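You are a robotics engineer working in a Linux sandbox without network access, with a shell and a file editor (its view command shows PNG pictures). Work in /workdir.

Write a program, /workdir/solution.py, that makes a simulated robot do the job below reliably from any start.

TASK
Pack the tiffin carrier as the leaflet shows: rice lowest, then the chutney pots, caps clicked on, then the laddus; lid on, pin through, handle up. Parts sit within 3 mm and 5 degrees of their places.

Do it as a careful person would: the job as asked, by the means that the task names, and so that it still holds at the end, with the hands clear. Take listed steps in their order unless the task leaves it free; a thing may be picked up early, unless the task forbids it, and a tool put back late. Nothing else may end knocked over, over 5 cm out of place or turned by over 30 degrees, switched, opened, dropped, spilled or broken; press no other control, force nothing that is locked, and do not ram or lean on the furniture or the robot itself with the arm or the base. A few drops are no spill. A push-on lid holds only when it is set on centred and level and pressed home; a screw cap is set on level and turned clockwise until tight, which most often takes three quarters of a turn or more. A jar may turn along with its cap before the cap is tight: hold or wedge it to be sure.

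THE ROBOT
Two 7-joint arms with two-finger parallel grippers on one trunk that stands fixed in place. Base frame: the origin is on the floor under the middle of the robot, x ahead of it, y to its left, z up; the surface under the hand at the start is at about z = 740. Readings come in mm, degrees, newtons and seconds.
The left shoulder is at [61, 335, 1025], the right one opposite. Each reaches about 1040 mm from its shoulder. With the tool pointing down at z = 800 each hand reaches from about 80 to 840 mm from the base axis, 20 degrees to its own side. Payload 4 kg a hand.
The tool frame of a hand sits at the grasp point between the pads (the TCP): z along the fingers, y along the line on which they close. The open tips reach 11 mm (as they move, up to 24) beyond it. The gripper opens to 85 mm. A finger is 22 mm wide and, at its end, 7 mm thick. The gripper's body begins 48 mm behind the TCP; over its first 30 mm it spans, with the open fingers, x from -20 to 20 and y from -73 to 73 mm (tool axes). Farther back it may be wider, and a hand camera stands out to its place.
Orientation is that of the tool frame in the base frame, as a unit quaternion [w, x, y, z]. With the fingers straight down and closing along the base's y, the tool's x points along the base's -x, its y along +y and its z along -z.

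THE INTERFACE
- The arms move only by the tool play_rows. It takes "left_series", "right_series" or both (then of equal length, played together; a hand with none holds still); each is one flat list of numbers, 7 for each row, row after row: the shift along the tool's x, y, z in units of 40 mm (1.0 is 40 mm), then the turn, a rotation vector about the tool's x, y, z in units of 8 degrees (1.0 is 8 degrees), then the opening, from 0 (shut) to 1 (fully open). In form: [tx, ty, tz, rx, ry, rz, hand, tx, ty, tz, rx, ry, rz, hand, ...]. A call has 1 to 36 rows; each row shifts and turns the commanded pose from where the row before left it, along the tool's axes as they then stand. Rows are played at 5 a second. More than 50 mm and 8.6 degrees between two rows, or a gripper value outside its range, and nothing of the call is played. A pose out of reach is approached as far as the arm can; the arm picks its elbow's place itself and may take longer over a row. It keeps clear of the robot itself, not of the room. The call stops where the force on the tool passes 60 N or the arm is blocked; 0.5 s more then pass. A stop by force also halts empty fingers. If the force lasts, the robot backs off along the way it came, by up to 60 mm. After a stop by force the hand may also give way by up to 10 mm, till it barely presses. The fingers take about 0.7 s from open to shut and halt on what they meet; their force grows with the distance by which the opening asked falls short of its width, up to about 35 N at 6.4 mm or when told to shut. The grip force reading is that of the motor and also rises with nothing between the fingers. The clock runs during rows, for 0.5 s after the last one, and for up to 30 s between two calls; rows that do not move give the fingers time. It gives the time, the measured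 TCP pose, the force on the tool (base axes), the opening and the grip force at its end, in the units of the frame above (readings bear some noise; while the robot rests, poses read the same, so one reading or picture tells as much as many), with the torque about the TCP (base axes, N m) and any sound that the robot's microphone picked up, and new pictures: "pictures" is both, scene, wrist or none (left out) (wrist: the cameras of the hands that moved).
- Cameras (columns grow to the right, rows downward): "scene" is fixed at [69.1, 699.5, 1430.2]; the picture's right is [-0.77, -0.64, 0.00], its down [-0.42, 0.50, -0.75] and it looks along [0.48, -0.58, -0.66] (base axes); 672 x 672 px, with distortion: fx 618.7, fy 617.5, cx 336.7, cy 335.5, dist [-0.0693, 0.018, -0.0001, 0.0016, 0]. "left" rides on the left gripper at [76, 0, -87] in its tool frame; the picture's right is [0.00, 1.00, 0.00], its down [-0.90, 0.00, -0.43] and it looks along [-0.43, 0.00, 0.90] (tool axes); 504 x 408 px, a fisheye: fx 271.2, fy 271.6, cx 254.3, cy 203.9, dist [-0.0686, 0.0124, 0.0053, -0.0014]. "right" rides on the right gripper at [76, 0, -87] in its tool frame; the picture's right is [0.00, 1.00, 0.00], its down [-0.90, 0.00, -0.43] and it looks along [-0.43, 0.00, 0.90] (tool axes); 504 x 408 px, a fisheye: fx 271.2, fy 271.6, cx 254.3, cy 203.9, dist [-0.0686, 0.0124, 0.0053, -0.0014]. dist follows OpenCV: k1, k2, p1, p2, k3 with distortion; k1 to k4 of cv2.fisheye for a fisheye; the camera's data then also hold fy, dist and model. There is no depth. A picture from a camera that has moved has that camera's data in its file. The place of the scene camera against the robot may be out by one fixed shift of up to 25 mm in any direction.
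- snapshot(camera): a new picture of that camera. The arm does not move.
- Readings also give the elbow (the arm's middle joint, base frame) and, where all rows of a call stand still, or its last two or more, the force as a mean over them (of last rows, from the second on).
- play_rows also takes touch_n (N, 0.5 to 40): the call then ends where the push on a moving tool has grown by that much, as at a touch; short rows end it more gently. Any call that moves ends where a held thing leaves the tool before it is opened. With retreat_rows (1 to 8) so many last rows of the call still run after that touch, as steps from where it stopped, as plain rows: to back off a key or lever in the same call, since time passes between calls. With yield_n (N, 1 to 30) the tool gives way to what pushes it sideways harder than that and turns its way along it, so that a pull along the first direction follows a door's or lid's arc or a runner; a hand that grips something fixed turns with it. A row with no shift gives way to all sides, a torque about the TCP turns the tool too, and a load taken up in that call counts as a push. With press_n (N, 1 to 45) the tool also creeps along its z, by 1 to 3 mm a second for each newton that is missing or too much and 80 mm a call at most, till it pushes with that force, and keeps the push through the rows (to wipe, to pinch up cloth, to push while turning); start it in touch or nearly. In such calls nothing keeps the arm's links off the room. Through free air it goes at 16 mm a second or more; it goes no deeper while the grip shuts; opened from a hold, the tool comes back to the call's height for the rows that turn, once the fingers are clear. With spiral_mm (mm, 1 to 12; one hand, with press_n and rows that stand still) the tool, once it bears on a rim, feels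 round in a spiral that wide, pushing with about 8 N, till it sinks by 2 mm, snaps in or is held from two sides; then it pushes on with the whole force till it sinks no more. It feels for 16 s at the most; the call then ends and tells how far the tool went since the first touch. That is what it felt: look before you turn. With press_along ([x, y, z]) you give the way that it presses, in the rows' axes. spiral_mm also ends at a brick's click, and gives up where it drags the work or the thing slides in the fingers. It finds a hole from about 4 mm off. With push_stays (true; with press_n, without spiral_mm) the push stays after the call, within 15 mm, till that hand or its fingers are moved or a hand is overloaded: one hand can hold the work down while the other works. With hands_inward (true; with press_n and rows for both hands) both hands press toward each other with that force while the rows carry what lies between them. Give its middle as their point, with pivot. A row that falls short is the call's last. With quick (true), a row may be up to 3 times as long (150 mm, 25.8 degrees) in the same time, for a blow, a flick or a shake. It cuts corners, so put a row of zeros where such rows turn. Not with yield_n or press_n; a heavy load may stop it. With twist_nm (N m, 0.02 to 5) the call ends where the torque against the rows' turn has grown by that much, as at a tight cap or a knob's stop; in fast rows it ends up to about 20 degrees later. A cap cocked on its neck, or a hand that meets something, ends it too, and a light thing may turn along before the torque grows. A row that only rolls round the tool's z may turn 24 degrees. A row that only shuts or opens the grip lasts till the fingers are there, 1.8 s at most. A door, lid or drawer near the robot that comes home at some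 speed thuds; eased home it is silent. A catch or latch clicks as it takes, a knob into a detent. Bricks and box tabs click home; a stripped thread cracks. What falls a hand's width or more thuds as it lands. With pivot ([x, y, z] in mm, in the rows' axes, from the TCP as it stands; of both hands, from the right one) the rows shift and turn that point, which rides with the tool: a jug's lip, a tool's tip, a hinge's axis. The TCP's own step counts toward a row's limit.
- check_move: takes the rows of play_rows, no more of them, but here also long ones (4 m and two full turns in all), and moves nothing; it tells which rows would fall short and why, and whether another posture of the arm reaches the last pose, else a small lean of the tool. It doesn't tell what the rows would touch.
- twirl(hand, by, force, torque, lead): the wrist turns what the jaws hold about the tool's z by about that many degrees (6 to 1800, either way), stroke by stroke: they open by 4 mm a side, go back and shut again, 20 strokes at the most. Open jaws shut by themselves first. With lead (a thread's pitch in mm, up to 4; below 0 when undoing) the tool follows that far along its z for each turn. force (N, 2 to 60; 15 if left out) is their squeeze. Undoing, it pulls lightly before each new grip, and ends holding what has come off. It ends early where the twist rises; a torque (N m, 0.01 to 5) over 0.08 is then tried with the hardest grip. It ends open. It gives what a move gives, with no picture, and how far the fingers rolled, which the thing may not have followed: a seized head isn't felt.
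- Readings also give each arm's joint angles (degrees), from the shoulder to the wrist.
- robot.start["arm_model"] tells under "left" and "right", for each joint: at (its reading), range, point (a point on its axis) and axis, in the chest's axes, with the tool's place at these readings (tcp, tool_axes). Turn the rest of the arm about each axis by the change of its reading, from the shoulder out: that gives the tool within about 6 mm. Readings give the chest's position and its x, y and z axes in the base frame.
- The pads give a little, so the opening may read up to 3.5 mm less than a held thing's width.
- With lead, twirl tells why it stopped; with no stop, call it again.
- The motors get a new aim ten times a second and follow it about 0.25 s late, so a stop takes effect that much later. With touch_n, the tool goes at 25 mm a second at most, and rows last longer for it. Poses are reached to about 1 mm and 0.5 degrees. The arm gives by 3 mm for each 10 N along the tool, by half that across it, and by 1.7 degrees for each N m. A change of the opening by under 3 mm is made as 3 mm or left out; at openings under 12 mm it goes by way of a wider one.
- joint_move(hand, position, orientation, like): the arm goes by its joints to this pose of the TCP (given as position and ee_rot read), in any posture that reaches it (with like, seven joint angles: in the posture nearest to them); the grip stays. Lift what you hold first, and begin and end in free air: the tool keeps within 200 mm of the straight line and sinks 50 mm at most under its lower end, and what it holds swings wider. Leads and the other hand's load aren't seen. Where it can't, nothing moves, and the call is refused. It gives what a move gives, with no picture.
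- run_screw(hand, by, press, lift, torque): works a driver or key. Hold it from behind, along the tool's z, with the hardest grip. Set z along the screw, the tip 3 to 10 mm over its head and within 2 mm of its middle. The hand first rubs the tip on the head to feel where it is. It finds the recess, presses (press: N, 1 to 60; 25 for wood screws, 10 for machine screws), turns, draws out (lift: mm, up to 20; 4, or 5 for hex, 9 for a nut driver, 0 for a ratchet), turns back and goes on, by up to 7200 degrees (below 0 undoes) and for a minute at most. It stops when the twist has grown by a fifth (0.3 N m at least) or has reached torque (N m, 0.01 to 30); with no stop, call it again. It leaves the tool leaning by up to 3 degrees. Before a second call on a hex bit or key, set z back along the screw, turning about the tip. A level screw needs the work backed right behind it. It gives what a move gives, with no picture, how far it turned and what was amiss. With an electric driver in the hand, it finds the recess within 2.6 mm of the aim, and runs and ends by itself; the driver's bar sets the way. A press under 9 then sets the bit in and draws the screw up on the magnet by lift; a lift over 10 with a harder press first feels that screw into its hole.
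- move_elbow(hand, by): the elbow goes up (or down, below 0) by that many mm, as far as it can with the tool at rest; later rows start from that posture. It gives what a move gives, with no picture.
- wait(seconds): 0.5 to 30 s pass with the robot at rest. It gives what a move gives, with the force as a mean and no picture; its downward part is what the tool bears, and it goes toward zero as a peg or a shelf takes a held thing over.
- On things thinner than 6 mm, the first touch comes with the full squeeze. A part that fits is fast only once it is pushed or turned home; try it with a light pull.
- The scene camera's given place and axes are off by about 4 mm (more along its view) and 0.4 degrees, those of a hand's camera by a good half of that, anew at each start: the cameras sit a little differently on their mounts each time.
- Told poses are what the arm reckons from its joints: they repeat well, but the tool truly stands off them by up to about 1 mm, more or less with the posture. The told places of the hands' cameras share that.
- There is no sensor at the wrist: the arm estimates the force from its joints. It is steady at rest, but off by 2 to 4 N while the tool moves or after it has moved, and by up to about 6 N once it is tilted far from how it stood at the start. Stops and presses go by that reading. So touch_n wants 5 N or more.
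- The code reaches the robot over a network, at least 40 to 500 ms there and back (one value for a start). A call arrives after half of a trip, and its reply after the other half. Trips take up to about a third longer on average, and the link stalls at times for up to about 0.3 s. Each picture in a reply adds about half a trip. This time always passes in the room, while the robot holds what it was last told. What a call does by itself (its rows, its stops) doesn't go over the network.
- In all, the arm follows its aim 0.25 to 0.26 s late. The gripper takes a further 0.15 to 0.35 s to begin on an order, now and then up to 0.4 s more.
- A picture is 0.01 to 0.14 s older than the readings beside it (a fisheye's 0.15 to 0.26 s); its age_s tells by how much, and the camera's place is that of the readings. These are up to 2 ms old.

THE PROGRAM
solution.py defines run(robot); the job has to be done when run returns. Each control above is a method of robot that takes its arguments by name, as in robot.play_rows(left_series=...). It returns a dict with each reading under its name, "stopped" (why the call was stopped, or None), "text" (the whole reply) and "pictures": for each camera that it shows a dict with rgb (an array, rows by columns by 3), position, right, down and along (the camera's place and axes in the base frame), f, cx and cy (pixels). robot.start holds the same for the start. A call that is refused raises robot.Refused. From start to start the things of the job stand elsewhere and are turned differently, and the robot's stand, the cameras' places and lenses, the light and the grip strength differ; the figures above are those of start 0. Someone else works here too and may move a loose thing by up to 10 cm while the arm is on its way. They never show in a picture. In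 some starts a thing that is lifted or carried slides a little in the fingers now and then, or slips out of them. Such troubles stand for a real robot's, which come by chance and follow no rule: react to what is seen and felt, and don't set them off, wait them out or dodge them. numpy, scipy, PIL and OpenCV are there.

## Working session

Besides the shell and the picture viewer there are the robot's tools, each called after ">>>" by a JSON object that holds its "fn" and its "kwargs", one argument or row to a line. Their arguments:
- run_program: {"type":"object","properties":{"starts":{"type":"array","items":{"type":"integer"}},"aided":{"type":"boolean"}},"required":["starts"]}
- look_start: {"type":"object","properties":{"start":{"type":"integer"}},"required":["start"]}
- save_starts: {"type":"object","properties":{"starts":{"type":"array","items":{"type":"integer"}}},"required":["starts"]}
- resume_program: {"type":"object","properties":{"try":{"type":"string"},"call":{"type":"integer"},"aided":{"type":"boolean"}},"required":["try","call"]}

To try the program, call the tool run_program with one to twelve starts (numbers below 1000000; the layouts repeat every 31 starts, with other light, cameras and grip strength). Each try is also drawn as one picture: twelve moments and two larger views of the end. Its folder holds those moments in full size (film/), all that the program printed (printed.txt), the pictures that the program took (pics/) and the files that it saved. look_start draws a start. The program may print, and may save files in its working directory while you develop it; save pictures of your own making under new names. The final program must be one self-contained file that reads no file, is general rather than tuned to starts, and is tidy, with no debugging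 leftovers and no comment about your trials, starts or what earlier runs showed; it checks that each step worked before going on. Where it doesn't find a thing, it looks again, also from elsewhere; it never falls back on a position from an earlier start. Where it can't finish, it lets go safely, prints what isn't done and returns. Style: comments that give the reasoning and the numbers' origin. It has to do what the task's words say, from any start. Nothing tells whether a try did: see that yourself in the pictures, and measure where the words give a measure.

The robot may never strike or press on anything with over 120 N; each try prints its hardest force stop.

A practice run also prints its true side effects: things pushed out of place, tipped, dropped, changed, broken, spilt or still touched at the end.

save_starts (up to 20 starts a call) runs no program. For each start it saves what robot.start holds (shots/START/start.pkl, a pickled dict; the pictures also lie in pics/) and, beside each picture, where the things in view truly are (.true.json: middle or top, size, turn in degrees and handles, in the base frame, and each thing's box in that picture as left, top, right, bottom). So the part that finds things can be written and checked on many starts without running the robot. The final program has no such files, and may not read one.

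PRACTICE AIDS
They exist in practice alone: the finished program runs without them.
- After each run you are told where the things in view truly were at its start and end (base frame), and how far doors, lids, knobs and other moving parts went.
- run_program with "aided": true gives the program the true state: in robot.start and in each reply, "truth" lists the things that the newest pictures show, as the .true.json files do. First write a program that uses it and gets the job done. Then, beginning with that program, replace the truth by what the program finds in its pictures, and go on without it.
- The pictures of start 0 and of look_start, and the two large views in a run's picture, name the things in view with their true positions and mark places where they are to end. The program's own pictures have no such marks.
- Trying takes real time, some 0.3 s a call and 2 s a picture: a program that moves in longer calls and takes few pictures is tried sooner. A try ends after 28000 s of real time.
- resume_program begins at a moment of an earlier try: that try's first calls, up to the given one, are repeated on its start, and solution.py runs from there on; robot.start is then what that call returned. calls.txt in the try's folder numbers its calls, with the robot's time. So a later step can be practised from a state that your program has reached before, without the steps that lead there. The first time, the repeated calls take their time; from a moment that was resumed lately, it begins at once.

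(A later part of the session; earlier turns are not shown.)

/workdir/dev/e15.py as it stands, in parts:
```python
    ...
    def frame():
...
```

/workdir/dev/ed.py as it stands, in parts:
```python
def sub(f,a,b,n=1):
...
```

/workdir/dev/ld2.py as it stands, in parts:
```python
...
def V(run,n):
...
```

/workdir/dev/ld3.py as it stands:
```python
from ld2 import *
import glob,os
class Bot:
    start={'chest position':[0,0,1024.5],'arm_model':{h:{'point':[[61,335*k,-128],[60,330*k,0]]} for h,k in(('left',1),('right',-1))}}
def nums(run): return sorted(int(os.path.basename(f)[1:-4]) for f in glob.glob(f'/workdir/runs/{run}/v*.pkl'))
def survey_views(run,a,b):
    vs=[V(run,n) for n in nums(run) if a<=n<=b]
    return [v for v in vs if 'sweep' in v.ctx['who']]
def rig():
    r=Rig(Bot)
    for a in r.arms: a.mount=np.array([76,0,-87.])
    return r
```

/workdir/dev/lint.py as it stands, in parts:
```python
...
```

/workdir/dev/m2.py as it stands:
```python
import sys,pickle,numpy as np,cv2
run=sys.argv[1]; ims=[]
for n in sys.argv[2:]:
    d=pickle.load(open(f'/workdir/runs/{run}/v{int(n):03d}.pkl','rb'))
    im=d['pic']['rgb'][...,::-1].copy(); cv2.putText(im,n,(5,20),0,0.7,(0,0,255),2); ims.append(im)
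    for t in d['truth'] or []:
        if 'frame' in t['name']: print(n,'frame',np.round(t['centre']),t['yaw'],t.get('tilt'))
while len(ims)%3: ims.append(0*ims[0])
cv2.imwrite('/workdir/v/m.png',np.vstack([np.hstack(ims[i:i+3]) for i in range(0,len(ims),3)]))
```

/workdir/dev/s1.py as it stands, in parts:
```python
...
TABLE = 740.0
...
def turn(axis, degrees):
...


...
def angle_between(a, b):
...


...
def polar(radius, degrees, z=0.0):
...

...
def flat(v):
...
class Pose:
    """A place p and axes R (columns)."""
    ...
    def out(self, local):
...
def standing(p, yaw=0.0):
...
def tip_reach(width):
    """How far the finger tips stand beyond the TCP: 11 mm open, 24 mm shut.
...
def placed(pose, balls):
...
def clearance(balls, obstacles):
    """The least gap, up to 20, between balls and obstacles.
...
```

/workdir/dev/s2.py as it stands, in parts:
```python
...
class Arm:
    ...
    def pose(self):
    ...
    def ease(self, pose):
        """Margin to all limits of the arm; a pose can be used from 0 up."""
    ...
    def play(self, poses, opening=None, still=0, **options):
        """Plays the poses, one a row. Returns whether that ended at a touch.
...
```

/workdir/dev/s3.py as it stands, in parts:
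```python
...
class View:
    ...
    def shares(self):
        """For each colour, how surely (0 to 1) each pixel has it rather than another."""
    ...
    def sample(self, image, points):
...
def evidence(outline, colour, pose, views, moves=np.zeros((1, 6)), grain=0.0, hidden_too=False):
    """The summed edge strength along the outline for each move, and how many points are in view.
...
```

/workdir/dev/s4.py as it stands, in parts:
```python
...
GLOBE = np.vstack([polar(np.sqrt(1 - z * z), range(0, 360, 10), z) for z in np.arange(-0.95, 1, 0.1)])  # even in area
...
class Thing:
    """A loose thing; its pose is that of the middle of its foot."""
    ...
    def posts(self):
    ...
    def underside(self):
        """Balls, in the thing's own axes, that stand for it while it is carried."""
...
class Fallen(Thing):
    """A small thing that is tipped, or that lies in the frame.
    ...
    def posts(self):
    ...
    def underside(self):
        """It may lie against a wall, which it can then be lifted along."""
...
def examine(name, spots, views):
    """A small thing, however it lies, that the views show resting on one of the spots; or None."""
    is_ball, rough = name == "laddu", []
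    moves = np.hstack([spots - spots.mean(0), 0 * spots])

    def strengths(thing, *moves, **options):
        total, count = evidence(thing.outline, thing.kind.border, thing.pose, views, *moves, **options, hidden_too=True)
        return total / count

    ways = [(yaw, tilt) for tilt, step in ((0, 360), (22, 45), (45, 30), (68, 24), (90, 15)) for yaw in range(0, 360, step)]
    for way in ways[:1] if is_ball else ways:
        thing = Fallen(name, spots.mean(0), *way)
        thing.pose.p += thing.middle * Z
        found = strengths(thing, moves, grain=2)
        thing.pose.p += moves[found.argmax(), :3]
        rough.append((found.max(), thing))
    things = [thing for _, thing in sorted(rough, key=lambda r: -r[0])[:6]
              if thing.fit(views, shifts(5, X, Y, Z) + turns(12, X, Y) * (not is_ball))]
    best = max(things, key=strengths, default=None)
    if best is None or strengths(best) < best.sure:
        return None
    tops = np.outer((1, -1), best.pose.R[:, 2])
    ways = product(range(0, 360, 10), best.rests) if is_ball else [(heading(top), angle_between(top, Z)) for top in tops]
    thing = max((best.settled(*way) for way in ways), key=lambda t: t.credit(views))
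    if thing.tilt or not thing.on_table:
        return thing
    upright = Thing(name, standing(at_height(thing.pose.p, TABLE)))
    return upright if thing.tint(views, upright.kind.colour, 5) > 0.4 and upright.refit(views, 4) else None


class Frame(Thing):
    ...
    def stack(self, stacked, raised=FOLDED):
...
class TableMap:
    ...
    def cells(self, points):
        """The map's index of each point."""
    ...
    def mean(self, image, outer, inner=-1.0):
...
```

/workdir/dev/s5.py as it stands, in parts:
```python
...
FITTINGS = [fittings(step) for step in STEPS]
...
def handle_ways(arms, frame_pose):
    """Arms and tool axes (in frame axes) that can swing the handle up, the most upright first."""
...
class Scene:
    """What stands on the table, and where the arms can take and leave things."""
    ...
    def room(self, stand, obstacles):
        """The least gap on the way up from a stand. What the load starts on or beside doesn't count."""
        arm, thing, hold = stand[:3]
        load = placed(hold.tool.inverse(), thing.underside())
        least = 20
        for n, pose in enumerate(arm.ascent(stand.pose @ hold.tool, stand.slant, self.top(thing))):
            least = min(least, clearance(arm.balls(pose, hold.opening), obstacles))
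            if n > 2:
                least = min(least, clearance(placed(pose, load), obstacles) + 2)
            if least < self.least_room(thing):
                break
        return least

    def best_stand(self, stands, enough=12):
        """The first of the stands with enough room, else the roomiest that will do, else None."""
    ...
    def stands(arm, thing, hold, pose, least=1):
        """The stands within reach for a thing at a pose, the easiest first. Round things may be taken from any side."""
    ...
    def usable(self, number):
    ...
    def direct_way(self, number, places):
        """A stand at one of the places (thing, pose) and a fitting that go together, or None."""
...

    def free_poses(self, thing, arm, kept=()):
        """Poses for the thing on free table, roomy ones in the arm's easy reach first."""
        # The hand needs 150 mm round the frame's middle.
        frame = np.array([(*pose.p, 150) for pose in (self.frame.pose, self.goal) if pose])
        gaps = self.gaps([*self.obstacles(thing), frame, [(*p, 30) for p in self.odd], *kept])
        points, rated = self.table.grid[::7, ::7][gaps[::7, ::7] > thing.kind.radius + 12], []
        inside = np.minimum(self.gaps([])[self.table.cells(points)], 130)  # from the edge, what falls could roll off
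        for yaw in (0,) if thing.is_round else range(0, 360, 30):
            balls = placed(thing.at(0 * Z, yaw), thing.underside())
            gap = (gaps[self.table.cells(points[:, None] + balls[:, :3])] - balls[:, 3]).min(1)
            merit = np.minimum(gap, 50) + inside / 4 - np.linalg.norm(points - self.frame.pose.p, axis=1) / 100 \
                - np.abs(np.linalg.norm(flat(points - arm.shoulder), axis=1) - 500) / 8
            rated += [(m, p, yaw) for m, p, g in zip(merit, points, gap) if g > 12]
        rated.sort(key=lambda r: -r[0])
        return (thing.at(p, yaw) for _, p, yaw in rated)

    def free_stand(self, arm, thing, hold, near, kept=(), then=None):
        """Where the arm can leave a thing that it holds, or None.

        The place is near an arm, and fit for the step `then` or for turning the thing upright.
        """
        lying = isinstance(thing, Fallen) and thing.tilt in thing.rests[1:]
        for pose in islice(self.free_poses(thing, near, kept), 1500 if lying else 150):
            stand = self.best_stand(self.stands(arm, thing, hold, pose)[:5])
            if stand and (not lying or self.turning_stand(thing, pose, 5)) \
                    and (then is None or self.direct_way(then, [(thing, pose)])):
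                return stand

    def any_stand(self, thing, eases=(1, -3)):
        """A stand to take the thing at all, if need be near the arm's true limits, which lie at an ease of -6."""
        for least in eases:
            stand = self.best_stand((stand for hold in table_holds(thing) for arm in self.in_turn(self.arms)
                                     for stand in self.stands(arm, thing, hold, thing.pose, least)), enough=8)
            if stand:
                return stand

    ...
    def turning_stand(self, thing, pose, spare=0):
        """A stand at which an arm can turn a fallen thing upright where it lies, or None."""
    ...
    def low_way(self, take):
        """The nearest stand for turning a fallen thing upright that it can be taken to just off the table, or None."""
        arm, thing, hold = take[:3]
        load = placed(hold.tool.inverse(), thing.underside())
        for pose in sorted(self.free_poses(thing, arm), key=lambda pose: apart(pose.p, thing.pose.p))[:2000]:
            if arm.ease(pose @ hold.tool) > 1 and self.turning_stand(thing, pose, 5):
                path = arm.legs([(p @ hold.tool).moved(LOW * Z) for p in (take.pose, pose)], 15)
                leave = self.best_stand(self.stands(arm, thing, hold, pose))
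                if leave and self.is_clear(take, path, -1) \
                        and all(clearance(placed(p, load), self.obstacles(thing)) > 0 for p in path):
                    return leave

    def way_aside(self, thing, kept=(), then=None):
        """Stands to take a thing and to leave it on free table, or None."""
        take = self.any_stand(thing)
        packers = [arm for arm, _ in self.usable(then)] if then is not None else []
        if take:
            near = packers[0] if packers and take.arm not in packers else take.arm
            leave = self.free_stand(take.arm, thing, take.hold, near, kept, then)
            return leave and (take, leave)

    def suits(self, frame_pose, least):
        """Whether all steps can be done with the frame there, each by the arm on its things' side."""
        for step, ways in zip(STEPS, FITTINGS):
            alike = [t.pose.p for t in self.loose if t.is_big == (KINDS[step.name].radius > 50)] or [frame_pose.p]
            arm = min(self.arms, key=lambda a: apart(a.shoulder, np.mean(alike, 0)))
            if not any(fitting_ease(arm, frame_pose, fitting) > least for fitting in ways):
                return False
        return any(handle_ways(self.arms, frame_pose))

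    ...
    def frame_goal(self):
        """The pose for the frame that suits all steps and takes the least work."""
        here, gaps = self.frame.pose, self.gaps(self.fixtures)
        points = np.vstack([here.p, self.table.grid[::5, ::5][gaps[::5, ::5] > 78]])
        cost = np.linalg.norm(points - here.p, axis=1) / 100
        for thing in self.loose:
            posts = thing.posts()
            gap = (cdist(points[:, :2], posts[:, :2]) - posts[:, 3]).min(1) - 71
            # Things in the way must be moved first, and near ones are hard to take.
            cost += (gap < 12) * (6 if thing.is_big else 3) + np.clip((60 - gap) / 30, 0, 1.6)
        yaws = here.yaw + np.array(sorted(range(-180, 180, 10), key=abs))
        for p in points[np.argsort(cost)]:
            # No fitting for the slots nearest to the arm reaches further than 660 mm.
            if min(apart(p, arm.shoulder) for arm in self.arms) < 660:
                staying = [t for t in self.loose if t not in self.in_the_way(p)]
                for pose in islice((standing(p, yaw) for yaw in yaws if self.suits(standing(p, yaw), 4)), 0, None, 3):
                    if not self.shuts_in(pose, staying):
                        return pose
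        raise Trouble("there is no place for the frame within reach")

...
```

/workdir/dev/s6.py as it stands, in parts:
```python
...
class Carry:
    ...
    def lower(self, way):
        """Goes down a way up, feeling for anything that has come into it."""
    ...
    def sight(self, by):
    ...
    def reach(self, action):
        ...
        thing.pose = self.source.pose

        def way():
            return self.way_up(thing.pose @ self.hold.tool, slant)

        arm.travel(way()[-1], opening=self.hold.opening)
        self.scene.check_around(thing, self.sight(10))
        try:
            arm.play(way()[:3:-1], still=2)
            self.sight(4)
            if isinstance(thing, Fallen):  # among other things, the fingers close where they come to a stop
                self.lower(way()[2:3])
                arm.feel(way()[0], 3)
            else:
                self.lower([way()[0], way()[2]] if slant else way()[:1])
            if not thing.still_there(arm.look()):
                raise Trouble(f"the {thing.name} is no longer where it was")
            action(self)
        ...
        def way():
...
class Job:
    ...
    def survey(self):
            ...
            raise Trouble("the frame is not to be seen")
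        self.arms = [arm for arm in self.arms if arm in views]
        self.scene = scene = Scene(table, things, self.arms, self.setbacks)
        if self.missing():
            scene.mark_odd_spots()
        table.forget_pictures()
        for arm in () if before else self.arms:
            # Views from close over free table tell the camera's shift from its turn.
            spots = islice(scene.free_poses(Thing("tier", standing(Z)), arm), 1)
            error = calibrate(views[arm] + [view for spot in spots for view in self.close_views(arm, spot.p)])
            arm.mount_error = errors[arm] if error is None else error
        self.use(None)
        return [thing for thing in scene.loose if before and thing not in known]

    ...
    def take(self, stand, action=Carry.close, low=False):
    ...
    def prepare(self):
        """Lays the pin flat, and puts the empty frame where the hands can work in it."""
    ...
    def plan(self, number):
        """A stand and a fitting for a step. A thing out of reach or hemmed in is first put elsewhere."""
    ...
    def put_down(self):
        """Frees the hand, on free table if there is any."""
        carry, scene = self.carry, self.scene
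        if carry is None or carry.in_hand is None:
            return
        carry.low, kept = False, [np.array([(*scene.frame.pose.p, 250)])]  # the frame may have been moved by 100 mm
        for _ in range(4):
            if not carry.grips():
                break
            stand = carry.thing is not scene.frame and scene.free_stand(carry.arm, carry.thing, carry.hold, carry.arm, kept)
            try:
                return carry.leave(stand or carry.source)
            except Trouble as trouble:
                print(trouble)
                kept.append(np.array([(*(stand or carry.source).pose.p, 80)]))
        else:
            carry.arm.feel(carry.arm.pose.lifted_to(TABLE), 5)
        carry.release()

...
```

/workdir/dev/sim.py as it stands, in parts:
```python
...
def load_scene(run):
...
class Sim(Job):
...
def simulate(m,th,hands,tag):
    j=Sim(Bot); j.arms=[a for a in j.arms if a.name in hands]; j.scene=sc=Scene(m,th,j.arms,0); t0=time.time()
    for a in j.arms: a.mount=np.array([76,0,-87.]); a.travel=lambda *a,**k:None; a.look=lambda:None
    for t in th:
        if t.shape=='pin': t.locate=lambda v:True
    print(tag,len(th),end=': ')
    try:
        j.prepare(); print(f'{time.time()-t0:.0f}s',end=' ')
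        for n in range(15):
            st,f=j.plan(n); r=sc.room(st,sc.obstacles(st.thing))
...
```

```bash
cd /workdir/dev; sed -n 1,135p s3.py
```

```text
# ----------------------------------------------------------------- cameras

# Colours as log(R/G) and log(B/G), less those of the table's green; measured on the things.
COLOURS = dict(table=(0, 0), grey=(0.29, 0.11), blue=(-0.4, 0.6), green=(-0.13, -0.6), rice=(0.4, -0.63),
               orange=(0.8, -1.2), red=(1.2, -0.2), wood=(0.68, -0.3))


class View:
    """A picture from a hand's fisheye camera, with the tool's pose and opening."""

    def __init__(self, picture, tool, width, mount, mount_error):
        self.rgb, self.tool, self.width = np.asarray(picture["rgb"]), tool, width
        u, _, vt = np.linalg.svd(np.array([picture[k] for k in ("right", "down", "along")], float).T)
        # The camera's place is counted from the tool's, so that what is seen fits the arm's readings.
        self.told = Pose(tool.out(mount), u @ vt)
        self.focal = np.array([picture["f"], picture["fy"]], float)
        self.centre = np.array([picture["cx"], picture["cy"]], float)
        self.k = np.array(picture["dist"], float)
        self.edge_maps = {}
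        self.correct(mount_error)

    def correct(self, error):
        """Puts the camera off its told pose by a shift and a turn in its own axes."""
        self.camera = self.told @ Pose(error[:3], turn(error[3:], 1))

    def lens(self, t2):
        k = self.k
        return 1 + t2 * (k[0] + t2 * (k[1] + t2 * (k[2] + t2 * k[3])))

    def project(self, points):
        q = self.camera.into(points)
        r = np.hypot(q[..., 0], q[..., 1]) + 1e-9
        t = np.minimum(np.arctan2(r, q[..., 2]), 1.5)
        return q[..., :2] * (t * self.lens(t * t) / r)[..., None] * self.focal + self.centre

    def hit(self, pixels, z):
        """Where the pixels' rays meet the level z."""
        d = (np.asarray(pixels, float) - self.centre) / self.focal
        t = bent = np.linalg.norm(d, axis=-1) + 1e-12
        for _ in range(8):
            t = bent / self.lens(t * t)
        rays = np.concatenate([d * (np.sin(t) / bent)[..., None], np.cos(t)[..., None]], -1) @ self.camera.R.T
        return self.camera.p + rays * ((z - self.camera.p[2]) / np.minimum(rays[..., 2], -1e-3))[..., None]

    def blank(self, mask, points):
        """Clears the mask where the convex body with these corners is seen."""
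        cv2.fillConvexPoly(mask, cv2.convexHull(np.int32(np.round(self.project(points)))), 0)

    @cached_property
    def shown(self):
        """1 where the picture shows the room, 0 on the hand and outside the lens's circle."""
        rows, columns = self.rgb.shape[:2]
        v, u = np.mgrid[:rows, :columns]
        mask = np.float32(np.hypot(u - columns / 2, v - rows / 2) < 0.545 * columns)
        mask[int(0.86 * rows):] = 0  # the palm
        mask[:2] = mask[:, :2] = mask[:, -2:] = 0
        corners = np.array(list(product((-1, 1), repeat=3)))
        for block in hand_blocks(round(self.width)):
            points = block[0] + corners @ block[1:]
            if points[:, 2].max() > -47:
                self.blank(mask, self.tool.out(points))
        return cv2.erode(mask, np.ones((3, 3)))

    def without(self, points):
        """The view with the convex body with these corners left out."""
        view = copy(self)
        view.shown, view.edge_maps = self.shown.copy(), {}
        self.blank(view.shown, points)
        return view

    @cached_property
    def tones(self):
        """Per pixel log(R/G), log(B/G) and log(G), less those of the table's green.

        Taking the table as the zero removes the light's and the camera's cast.
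        """
        logs = np.log(cv2.GaussianBlur(self.rgb.astype(np.float32), (0, 0), 0.6) + 6)
        tones = np.dstack([logs[..., 0] - logs[..., 1], logs[..., 2] - logs[..., 1], logs[..., 1]])
        sample = tones[(self.shown > 0) & (tones[..., 2] > 3.3)][::5]
        zero = np.array([-0.33, -0.19, 4.3])  # the table under white light
        for radius in (0.2, 0.12, 0.08, 0.08):
            near = sample[np.hypot(*(sample[:, :2] - zero[:2]).T) < radius]
            if len(near) > 200:
                zero = np.median(near, 0)
        return (tones - zero).astype(np.float32)

    @cached_property
    def shares(self):
        """For each colour, how surely (0 to 1) each pixel has it rather than another."""
        odds = {name: np.exp(-np.minimum(self.off(name) ** 2, 2) / 0.04) for name in COLOURS}
        total = sum(odds.values())
        return {name: value / total for name, value in odds.items()}

    def off(self, colour):
        u, v = COLOURS[colour]
        return np.hypot(self.tones[..., 0] - u, self.tones[..., 1] - v)

    def edges(self, colour, blur):
        """Per pixel the edge's strength (up to 1) and doubled direction, as a vector.

        Doubling makes dark-to-light and light-to-dark alike, as mirroring
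        steel needs, and lets a pattern's edges cancel. With a colour, only
        the borders of that colour count.
        """
        if (colour, blur) not in self.edge_maps:
            if blur:
                field = cv2.GaussianBlur(self.edges(colour, 0), (0, 0), blur) * np.hypot(1, blur / 1.3)
            else:
                image = self.tones
                if colour:
                    tint = np.float32(COLOURS[colour])
                    image = np.clip(image[..., :2] @ tint / (0.6 * tint @ tint), 0, 1) * 1.5
                dx, dy = (np.atleast_3d(cv2.Scharr(image, -1, *order, scale=1 / 32)) for order in ((1, 0), (0, 1)))
                field = np.dstack([(dx * dx - dy * dy).sum(2), 2 * (dx * dy).sum(2)])
                size = np.linalg.norm(field, axis=2) ** 0.5 + 1e-6
                field *= (self.shown / size / (size + 0.2))[..., None]  # the table's mottling stays under 0.05
            self.edge_maps[colour, blur] = np.float32(field)
        return self.edge_maps[colour, blur]

    def sample(self, image, points):
        return values(image, self.project(points))


def values(image, pixels):
    """The image's values at an array of pixels; 0 outside."""
    shape = pixels.shape[:-1]
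    found = cv2.remap(image, np.float32(pixels).reshape(-1, shape[-1], 2), None, cv2.INTER_LINEAR)
    return found.reshape(shape + image.shape[2:])


def level_grid(low, high, step, z):
    """Points of a level rectangle, indexed [x, y]."""
    xs, ys = (np.arange(low[i], high[i] + step / 2, step) for i in (0, 1))
    return np.stack(np.broadcast_arrays(xs[:, None], ys[None, :], z), -1)
```

```bash
cd /workdir/dev; cat > t45.py <<'E'
from ld3 import *
import re
for f in sorted(glob.glob('/workdir/runs/03[45]*/dev.txt')):
    run=f.split('/')[-2]; N=nums(run)
    for l in open(f):
        m=re.match(r'#(\d+)   examine laddu \[.*\] (\d) Fallen s([\d.]+) tilt=(\d+) z(\d+) e\[(.*)\]',l)
        if m:
            n,k=int(m[1]),int(m[2]); vs=[V(run,i) for i in [i for i in N if i<=n][-k:]]
            e=np.array(m[6].split(),float); T=[np.array(t['centre'])+e for v in vs for t in v.truth if t['name']=='laddu']
            T=[p for p in T if abs(p[2]-TABLE-int(m[5]))<1.5]
            best=[]
            for p in np.unique(np.round(T,1),axis=0):
                th=Fallen('laddu',p); s=[evidence(th.outline,None,th.pose,vs,hidden_too=True)]; s=s[0][0][0]/s[0][1]
                best.append((round(float(s),2),round(float(np.mean([v.sample(v.shares['orange']*v.shown,p+18*GLOBE).mean() for v in vs])),2)))
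            print(m[3],'t'+m[4],'PH' if abs(e).max()>10 else 'ok',max(best) if best else None,end='; ')
E
python3 t45.py
```

```text
0.39 t71 ok (0.38, 0.58); 0.39 t135 ok (0.4, 0.75); 0.40 t135 ok (0.4, 0.34); 0.41 t135 ok (0.4, 0.36); 0.45 t135 ok (0.45, 0.32); 0.43 t71 ok (0.43, 0.61); 0.42 t135 ok (0.42, 0.38); 0.43 t71 ok (0.43, 0.53); 0.43 t71 ok (0.39, 0.58); 0.42 t71 ok (0.48, 0.71); 0.42 t71 ok (0.46, 0.77); 0.44 t71 ok (0.43, 0.6); 0.50 t0 ok (0.5, 0.58); 0.20 t135 PH (0.2, 0.0); 0.22 t135 PH (0.22, 0.0); 0.24 t135 PH (0.24, 0.0); 0.23 t135 PH (0.23, 0.0); 0.25 t135 PH (0.25, 0.0); 0.26 t135 PH (0.26, 0.0); 0.26 t135 PH (0.26, 0.0); 0.23 t135 PH (0.23, 0.0); 0.23 t135 PH (0.23, 0.0); 0.25 t135 PH (0.25, 0.0); 0.25 t135 PH (0.25, 0.0); 0.27 t135 PH (0.27, 0.0); 0.24 t135 PH (0.24, 0.0); 0.56 t0 ok (0.56, 0.58); 0.47 t135 ok (0.39, 0.14); 0.42 t71 ok (0.41, 0.6); 0.42 t71 ok (0.42, 0.68); 0.55 t0 ok (0.55, 0.68); 0.46 t0 ok (0.49, 0.66); 
```

```bash
cd /workdir/dev; mkdir -p bak35; cp s?.py dbg.py bak35/; cat > p16.py <<'E'
from ed import *
sub('s4.py','''    if best is None or strengths(best) < best.sure:
        return None
''','''    if best is None or strengths(best) < best.sure:
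        return None
    if is_ball and np.mean([v.sample(v.shares["orange"] * v.shown, best.pose.out(18 * GLOBE)) for v in views]) < 0.05:
        return None  # a small circle is found by chance too; of a laddu, at least a seventh shows orange
''')
sub('s5.py','''        least = 20
        for n, pose''','''        least = 20
        if isinstance(thing, Fallen):  # the jaws must not close on a tier's wall as well
            between = [(0, y * hold.opening, tip_reach(hold.width), 1) for y in np.linspace(-0.5, 0.5, 30)]
            least = min(least, clearance(placed(stand.pose @ hold.tool, np.array(between)), obstacles))
        for n, pose''')
sub('s5.py','''        here, gaps = self.frame.pose, self.gaps(self.fixtures)
''','''        stuck = [thing.posts() + (0, 0, 0, 6) for thing in self.loose if not self.any_stand(thing)]
        here, gaps = self.frame.pose, self.gaps(self.fixtures + stuck)
''')
sub('s6.py','''            arm.play(way()[:3:-1], still=2)
            self.sight(4)''','''            self.lower(way()[4:-1:3])
            self.sight(4)''')
E
python3 p16.py; python3 - <<'E'
from sim import *
simulate(*load_scene('s21b'),'s21b')
E
sed -n '/^def clearance/,/^def [a-z]*(/p' s1.py | head -30; cat t39.py | head -40
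```

```text
s21b 16: [red pot r0r11 [ 603. -193.]>[ 567. -394.]] [frame r0r14 [648. -27.]>[ 615. -145.] by -170] 17s TROUBLE the pin can't be brought to its place 18s
def clearance(balls, obstacles):
    """The least gap, up to 20, between balls and obstacles.

    An obstacle is made of upright posts: rows of x, y, the top's height and a radius.
    """
    least, low = 20.0, balls[:, 2] - balls[:, 3]
    for posts in obstacles:
        middle = posts[:, :2].mean(0)
        extent = (np.linalg.norm(posts[:, :2] - middle, axis=1) + posts[:, 3]).max() + least
        near = balls[(low < posts[:, 2].max() + least)
                     & (np.linalg.norm(balls[:, :2] - middle, axis=1) - balls[:, 3] < extent)]
        if len(near):
            side, over = cdist(near[:, :2], posts[:, :2]) - posts[:, 3], near[:, 2:3] - posts[:, 2]
            gaps = np.where((side > 0) & (over > 0), np.sqrt(side * side + over * over), np.maximum(side, over))
            least = min(least, (gaps - near[:, 3:]).min())
    return float(least)


from tl12 import *
from t38 import WHAT
import sys
class Tb:
    rest_posts=lambda s,t:[]; leaflet_posts=lambda s:[]
def setup(i):
    run,n=CASES[i]; vs,fr=case(run,n); name=WHAT[i]; T=[]
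    for t in tr_things(vs):
        if t['name'] in('laddu','chutney pot','blue pot cap') and apart(t['centre'],fr.pose.p)<90: T.append(t)
    prev=[t for t in tr_things(case(*CASES[i-1])[0])] if i and CASES[i-1][0]==run else None
    same=[t for t in T if t['name']==NAME.get(name,name)]
    new=max(same,key=lambda t:min([np.linalg.norm(np.subtract(t['centre'],o['centre'])) for o in prev or [] if o['name']==t['name']]+[99])) if prev else same[0]
    if i==4: new=min(same,key=lambda t:np.linalg.norm(fr.pose.into(t['centre'])-(32,15,101)))
    others=[]
    for t in T:
        if t is not new:
            nm={'laddu':'laddu','chutney pot':'white pot','blue pot cap':'cap'}[t['name']]
            th=Thing(nm,standing(at_height(t['centre'],t['foot_top_z'][1]-KINDS[nm].height))); th.t=t['tilt']; others.append(th)
    return vs,fr,name,new,others
def mask(vs,others,name):
    for th in others:
        if name.endswith(th.shape): vs=[v.without(th.hull()) for v in vs]
    return vs
if __name__=='__main__':
  for i in range(int(sys.argv[1]),18,2):
    vs,fr,name,new,others=setup(i); t0=time.time(); fr.stack(2)
    f=examine(name,fr.spots_inside(),mask(vs,others,name))
    r=rig(); sc=Scene(Tb(),[fr],list(r.arms),0); sc.inside=others; out=''
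    for sc.give in (0,4,8,12):
        t1=time.time(); st=f and sc.any_stand(f)
        out+=f" | {time.time()-t1:.0f}s "+(f"room{sc.room(st,sc.obstacles()):.1f} w{st.hold.width:.0f}/{st.hold.opening:.0f} lean{angle_between((st.pose@st.hold.tool).R[:,2],-Z):.0f}" if st else 'NONE')
        if st: break
    print(i,name,'t',new['tilt'],len(others),f and f"s{f.strength:.2f} tilt{f.tilt:.0f} e{np.linalg.norm(f.pose.p-new['centre']):.1f}",out,flush=True)
```

```bash
cd /workdir/dev; cat > t46.py <<'E'
from sim import *
j=simulate(*load_scene('s21b'),'s21b'); sc=j.scene
pin=sc.loose[0]; print(pin.pose.p,pin.pose.yaw,pin.is_flat,sc.frame.pose.p,sc.frame.pose.yaw)
print([a.name for a,_ in sc.usable(14)])
t=sc.any_stand(pin); print(t and (t.arm.name,t.hold.tool.p,angle_between((t.pose@t.hold.tool).R[:,2],-Z),t.arm.ease(t.pose@t.hold.tool)))
for near in j.arms:
    P=list(islice(sc.free_poses(pin,near),3000))
    a=[bool(sc.stands(t.arm,pin,t.hold,p)) for p in P]; b=[bool(sc.stands(j.arms[0],pin,FITTINGS[14][0].hold,p)) for p in P]
    print(near.name,len(P),sum(a),sum(b),[i for i in range(len(P)) if a[i] and b[i]][:5])
E
python3 t46.py; ls cache; ls ../runs | sed 's/_start/ /' | awk '$1>="023"{print $2%31}' | sort -n | uniq | tr '\n' ' '
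```

```text
s21b 16: [red pot r0r11 [ 603. -193.]>[ 567. -394.]] [frame r0r14 [648. -27.]>[ 615. -145.] by -170] 16s TROUBLE the pin can't be brought to its place 17s
[792.5  63.1 748.3] -38.80113670818855 True [ 615. -145.  740.] -87.48899999999999
['right']
('left', array([-5.8,  0. , 19.6]), 14.999999999999996, np.float64(10.368953582270592))
right 3000 632 1325 [409, 412, 420, 423, 465]
left 3000 2066 428 [0, 2, 6, 8, 12]
020_start11.pkl
020_start17.pkl
020_start2.pkl
020_start22.pkl
022_start0.pkl
025_start1.pkl
025_start3.pkl
025_start5.pkl
025_start6.pkl
025_start7.pkl
027_start25.pkl
027_start26.pkl
027_start30.pkl
027_start8.pkl
031_start10.pkl
031_start13.pkl
031_start15.pkl
031_start18.pkl
031_start4.pkl
031_start9.pkl
032_start12.pkl
032_start14.pkl
032_start16.pkl
032_start19.pkl
032_start20.pkl
032_start21.pkl
s21b.pkl
0 1 2 3 4 5 6 7 8 9 10 11 12 13 14 15 16 17 18 19 20 21 22 23 25 26 30 
```

```bash
cd /workdir/dev; grep -n "free_poses\|free_stand" s?.py; cat > p17.py <<'E'
from ed import *
sub('s5.py','''    def free_poses(self, thing, arm, kept=()):
        """Poses for the thing on free table, roomy ones in the arm's easy reach first."""''','''    def free_poses(self, thing, arms, kept=()):
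        """Poses for the thing on free table, roomy ones in the arms' easy reach first."""''')
sub('s5.py','''        for yaw in (0,) if thing.is_round else range(0, 360, 30):
''','''        stretch = np.max([np.abs(np.linalg.norm(flat(points - arm.shoulder), axis=1) - 500) for arm in arms], 0)
        liking = inside / 4 - stretch / 8 - np.linalg.norm(points - self.frame.pose.p, axis=1) / 100
        for yaw in (0,) if thing.is_round else range(0, 360, 30):
''')
between('s5.py','            merit = np.minimum(gap, 50)','        rated.sort(key=lambda r: -r[0])','''            rated += [(min(g, 50) + like, p, yaw) for like, p, g in zip(liking, points, gap) if g > 12]
''')
between('s5.py','    def free_stand(','    def any_stand','''    def free_stand(self, arm, thing, hold, kept=(), then=None):
        """Where the arm can leave a thing that it holds, fit for the step `then` or for turning it upright; or None."""
        lying = isinstance(thing, Fallen) and thing.tilt in thing.rests[1:]
        packers = [packer for packer, _ in self.usable(then)] if then is not None else []
        for pose in islice(self.free_poses(thing, [arm] + packers[:arm not in packers], kept), 1500):
            stand = self.best_stand(self.stands(arm, thing, hold, pose)[:5])
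            if stand and (not lying or self.turning_stand(thing, pose, 5)) \\
                    and (then is None or self.direct_way(then, [(thing, pose)])):
                return stand

''')
between('s5.py','        packers = [arm for arm, _ in self.usable(then)] if then is not None else []\n        if take:','    def suits','''        leave = take and self.free_stand(take.arm, thing, take.hold, kept, then)
        return leave and (take, leave)

''')
sub('s5.py','self.free_poses(thing, arm), key','self.free_poses(thing, [arm]), key')
sub('s6.py','scene.free_poses(Thing("tier", standing(Z)), arm)','scene.free_poses(Thing("tier", standing(Z)), [arm])')
sub('s6.py','carry.hold, carry.arm, kept)','carry.hold, kept)')
E
cat ed.py; python3 p17.py; python3 lint.py; sed -n '/def way_aside/,/def suits/p;/def free_poses/,/def free_stand/p' s5.py; nproc; free -g | head -2
```

```text
s5.py:254:    def free_poses(self, thing, arm, kept=()):
s5.py:270:    def free_stand(self, arm, thing, hold, near, kept=(), then=None):
s5.py:276:        for pose in islice(self.free_poses(thing, near, kept), 1500 if lying else 150):
s5.py:317:        for pose in sorted(self.free_poses(thing, arm), key=lambda pose: apart(pose.p, thing.pose.p))[:2000]:
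s5.py:331:            leave = self.free_stand(take.arm, thing, take.hold, near, kept, then)
s6.py:421:            spots = islice(scene.free_poses(Thing("tier", standing(Z)), arm), 1)
s6.py:690:            stand = carry.thing is not scene.frame and scene.free_stand(carry.arm, carry.thing, carry.hold, carry.arm, kept)
def sub(f,a,b,n=1):
    s=open(f).read(); assert s.count(a)>=1,(f,a); assert n==0 or s.count(a)==n,(f,a,s.count(a)); open(f,'w').write(s.replace(a,b))
def between(f,a,b,new):
    s=open(f).read(); i=s.index(a); j=s.index(b,i); open(f,'w').write(s[:i]+new+s[j:])
undefined set()
unused {'_'}
self attrs set()
lines 2277 long [846, 1673, 1999]
    def free_poses(self, thing, arms, kept=()):
        """Poses for the thing on free table, roomy ones in the arms' easy reach first."""
        # The hand needs 150 mm round the frame's middle.
        frame = np.array([(*pose.p, 150) for pose in (self.frame.pose, self.goal) if pose])
        gaps = self.gaps([*self.obstacles(thing), frame, [(*p, 30) for p in self.odd], *kept])
        points, rated = self.table.grid[::7, ::7][gaps[::7, ::7] > thing.kind.radius + 12], []
        inside = np.minimum(self.gaps([])[self.table.cells(points)], 130)  # from the edge, what falls could roll off
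        stretch = np.max([np.abs(np.linalg.norm(flat(points - arm.shoulder), axis=1) - 500) for arm in arms], 0)
        liking = inside / 4 - stretch / 8 - np.linalg.norm(points - self.frame.pose.p, axis=1) / 100
        for yaw in (0,) if thing.is_round else range(0, 360, 30):
            balls = placed(thing.at(0 * Z, yaw), thing.underside())
            gap = (gaps[self.table.cells(points[:, None] + balls[:, :3])] - balls[:, 3]).min(1)
            rated += [(min(g, 50) + like, p, yaw) for like, p, g in zip(liking, points, gap) if g > 12]
        rated.sort(key=lambda r: -r[0])
        return (thing.at(p, yaw) for _, p, yaw in rated)

    def free_stand(self, arm, thing, hold, kept=(), then=None):
    def way_aside(self, thing, kept=(), then=None):
        """Stands to take a thing and to leave it on free table, or None."""
        take = self.any_stand(thing)
        leave = take and self.free_stand(take.arm, thing, take.hold, kept, then)
        return leave and (take, leave)

    def suits(self, frame_pose, least):
2
               total        used        free      shared  buff/cache   available
Mem:               3           0           3           0           0           3
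```

```bash
cd /workdir/dev; cat > mc.py <<'E'
from sim import *
import io,contextlib
rng=np.random.default_rng(int(sys.argv[1]))
runs=sorted(os.path.basename(f)[:-4] for f in glob.glob('cache/0*.pkl'))
def shove(sc,t):
    for _ in range(200):
        old=t.pose; p=old.p+polar(rng.uniform(50,100),rng.uniform(0,360))
        t.pose=Pose(p,turn(Z,rng.uniform(-20,20))@old.R)
        B=placed(t.pose,t.underside()) if t.shape!='frame' else np.array([(*p,80.)])
        ob=sc.fixtures+[o.posts() for o in sc.loose if o is not t]+([np.array([(*sc.frame.pose.p+50*Z,80)])] if t.shape!='frame' else [])
        if clearance(B,ob)>6 and (sc.gaps([])[sc.table.cells(B[:,:3])]-B[:,3]).min()>15: return
        t.pose=old
def trial(run,seed):
    global rng
    rng=np.random.default_rng(seed)
    m,th,hands=load_scene(run)
    j=Sim(Bot); j.arms=[a for a in j.arms if a.name in hands]; j.scene=sc=Scene(m,th,j.arms,0)
    if len(th)<16: return 'short'
    for a in j.arms: a.mount=np.array([76,0,-87.]); a.travel=lambda *a,**k:None; a.look=lambda:None
    for t in th:
        if t.shape=='pin': t.locate=lambda v:True
    t=th[rng.integers(len(th))] if rng.random()<0.75 else sc.frame
    early=rng.random()<0.3
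    print('mover',t.name,early,end=' ')
    if early and (t.shape!='pin' or t.is_flat): shove(sc,t)
    j.prepare()
    if not early and t is sc.frame: shove(sc,t); j.prepare()
    for n in range(15):
        st,f=j.plan(n)
        if st.thing is t and not early: shove(sc,t); early=True; print('shoved',t.pose.p[:2].round(),end=' '); j.prepare(); st,f=j.plan(n)
        sc.loose.remove(st.thing); j.packed[n]=1; sc.frame.stack(sc.frame.stacked+(st.thing.kind.radius>50))
    assert any(handle_ways(j.arms,sc.frame.pose))
if __name__=='__main__':
  if len(sys.argv)>2:
    trial(sys.argv[2],int(sys.argv[1])); sys.exit()
  for k in range(1000):
    run=runs[k%len(runs)]; seed=int(sys.argv[1])*1000+k; t0=time.time(); out=io.StringIO()
    try:
        with contextlib.redirect_stdout(out): r=trial(run,seed)
        print('ok',run,seed,r or '',f'{time.time()-t0:.0f}s',flush=True)
    except Exception as e: print('FAIL',run,seed,f'{time.time()-t0:.0f}s',repr(e),out.getvalue()[:200],flush=True)
E
(timeout 560 python3 mc.py 1 > mc1.txt 2>&1 &) ; timeout 560 python3 mc.py 2 > mc2.txt 2>&1; cat mc1.txt mc2.txt | awk '{print $1,($4=="short")}' | sort | uniq -c; grep -h FAIL mc?.txt | cut -c1-260; cat mc?.txt | grep ^ok | awk '{print $NF+0,$2}' | sort -n | tail -4
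```

```text
    220 ok 0
      8 ok 1
18 025_start7
20 025_start5
20 031_start18
22 025_start5
```

```bash
cd /workdir/dev; (python3 t39.py 0 > o1.txt 2>&1 &); python3 t39.py 1 > o2.txt 2>&1; sleep 15; cat o1.txt o2.txt | sort -n | cut -c1-130; python3 -c "
from sim import *
simulate(*load_scene('s21b'),'s21b')"
```

```text
0 green pot t 0 0 s0.49 tilt9 e1.3  | 7s room2.6 w46/55 lean24
1 red pot t 88 1 s0.31 tilt89 e2.3  | 1s room9.8 w30/40 lean16
2 white pot t 88 2 s0.30 tilt99 e6.0  | 5s NONE | 5s NONE | 5s NONE | 2s room0.8 w46/63 lean24
3 cap t 13 3 s0.53 tilt170 e2.8  | 14s NONE | 7s room0.5 w52/61 lean21
4 cap t 4 4 s0.59 tilt177 e4.2  | 15s NONE | 15s NONE | 15s NONE | 8s room1.9 w52/60 lean29
5 green pot t 0 0 s0.56 tilt3 e1.5  | 10s room7.0 w46/63 lean14
6 red pot t 48 1 s0.44 tilt48 e1.1  | 2s room4.4 w46/63 lean10
7 white pot t 6 2 s0.48 tilt12 e2.1  | 8s room5.4 w46/55 lean10
8 cap t 0 3 s0.60 tilt174 e1.2  | 16s NONE | 16s NONE | 16s NONE | 8s room0.8 w52/63 lean23
9 cap t 91 4 s0.29 tilt84 e6.1  | 4s NONE | 4s NONE | 5s NONE | 4s NONE
11 cap t 0 4 s0.53 tilt173 e2.8  | 16s NONE | 8s room1.3 w52/63 lean23
13 cap t 23 3 s0.63 tilt168 e1.7  | 17s NONE | 9s room0.8 w52/60 lean23
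15 cap t 0 5 s0.52 tilt160 e10.7  | 8s NONE | 8s NONE | 7s NONE | 8s NONE
17 laddu t 0 1 s0.55 tilt0 e3.9  | 2s room7.6 w39/46 lean20
s21b 16: [red pot r0r11 [ 603. -193.]>[ 567. -394.]] [frame r0r14 [648. -27.]>[ 615. -145.] by -170] 16s [pin l15r15 [793.  63.]>[546.  68.]] H ['r'] 17s
```

```bash
cd /workdir/dev; bash mk2.sh s1.py s2.py s3.py s4.py s5.py s6.py dbg.py
df -h /workdir | tail -1; du -sh /workdir/runs
```

```text
/dev/vda        252G   12G   70G  15% /
11G	/workdir/runs
```

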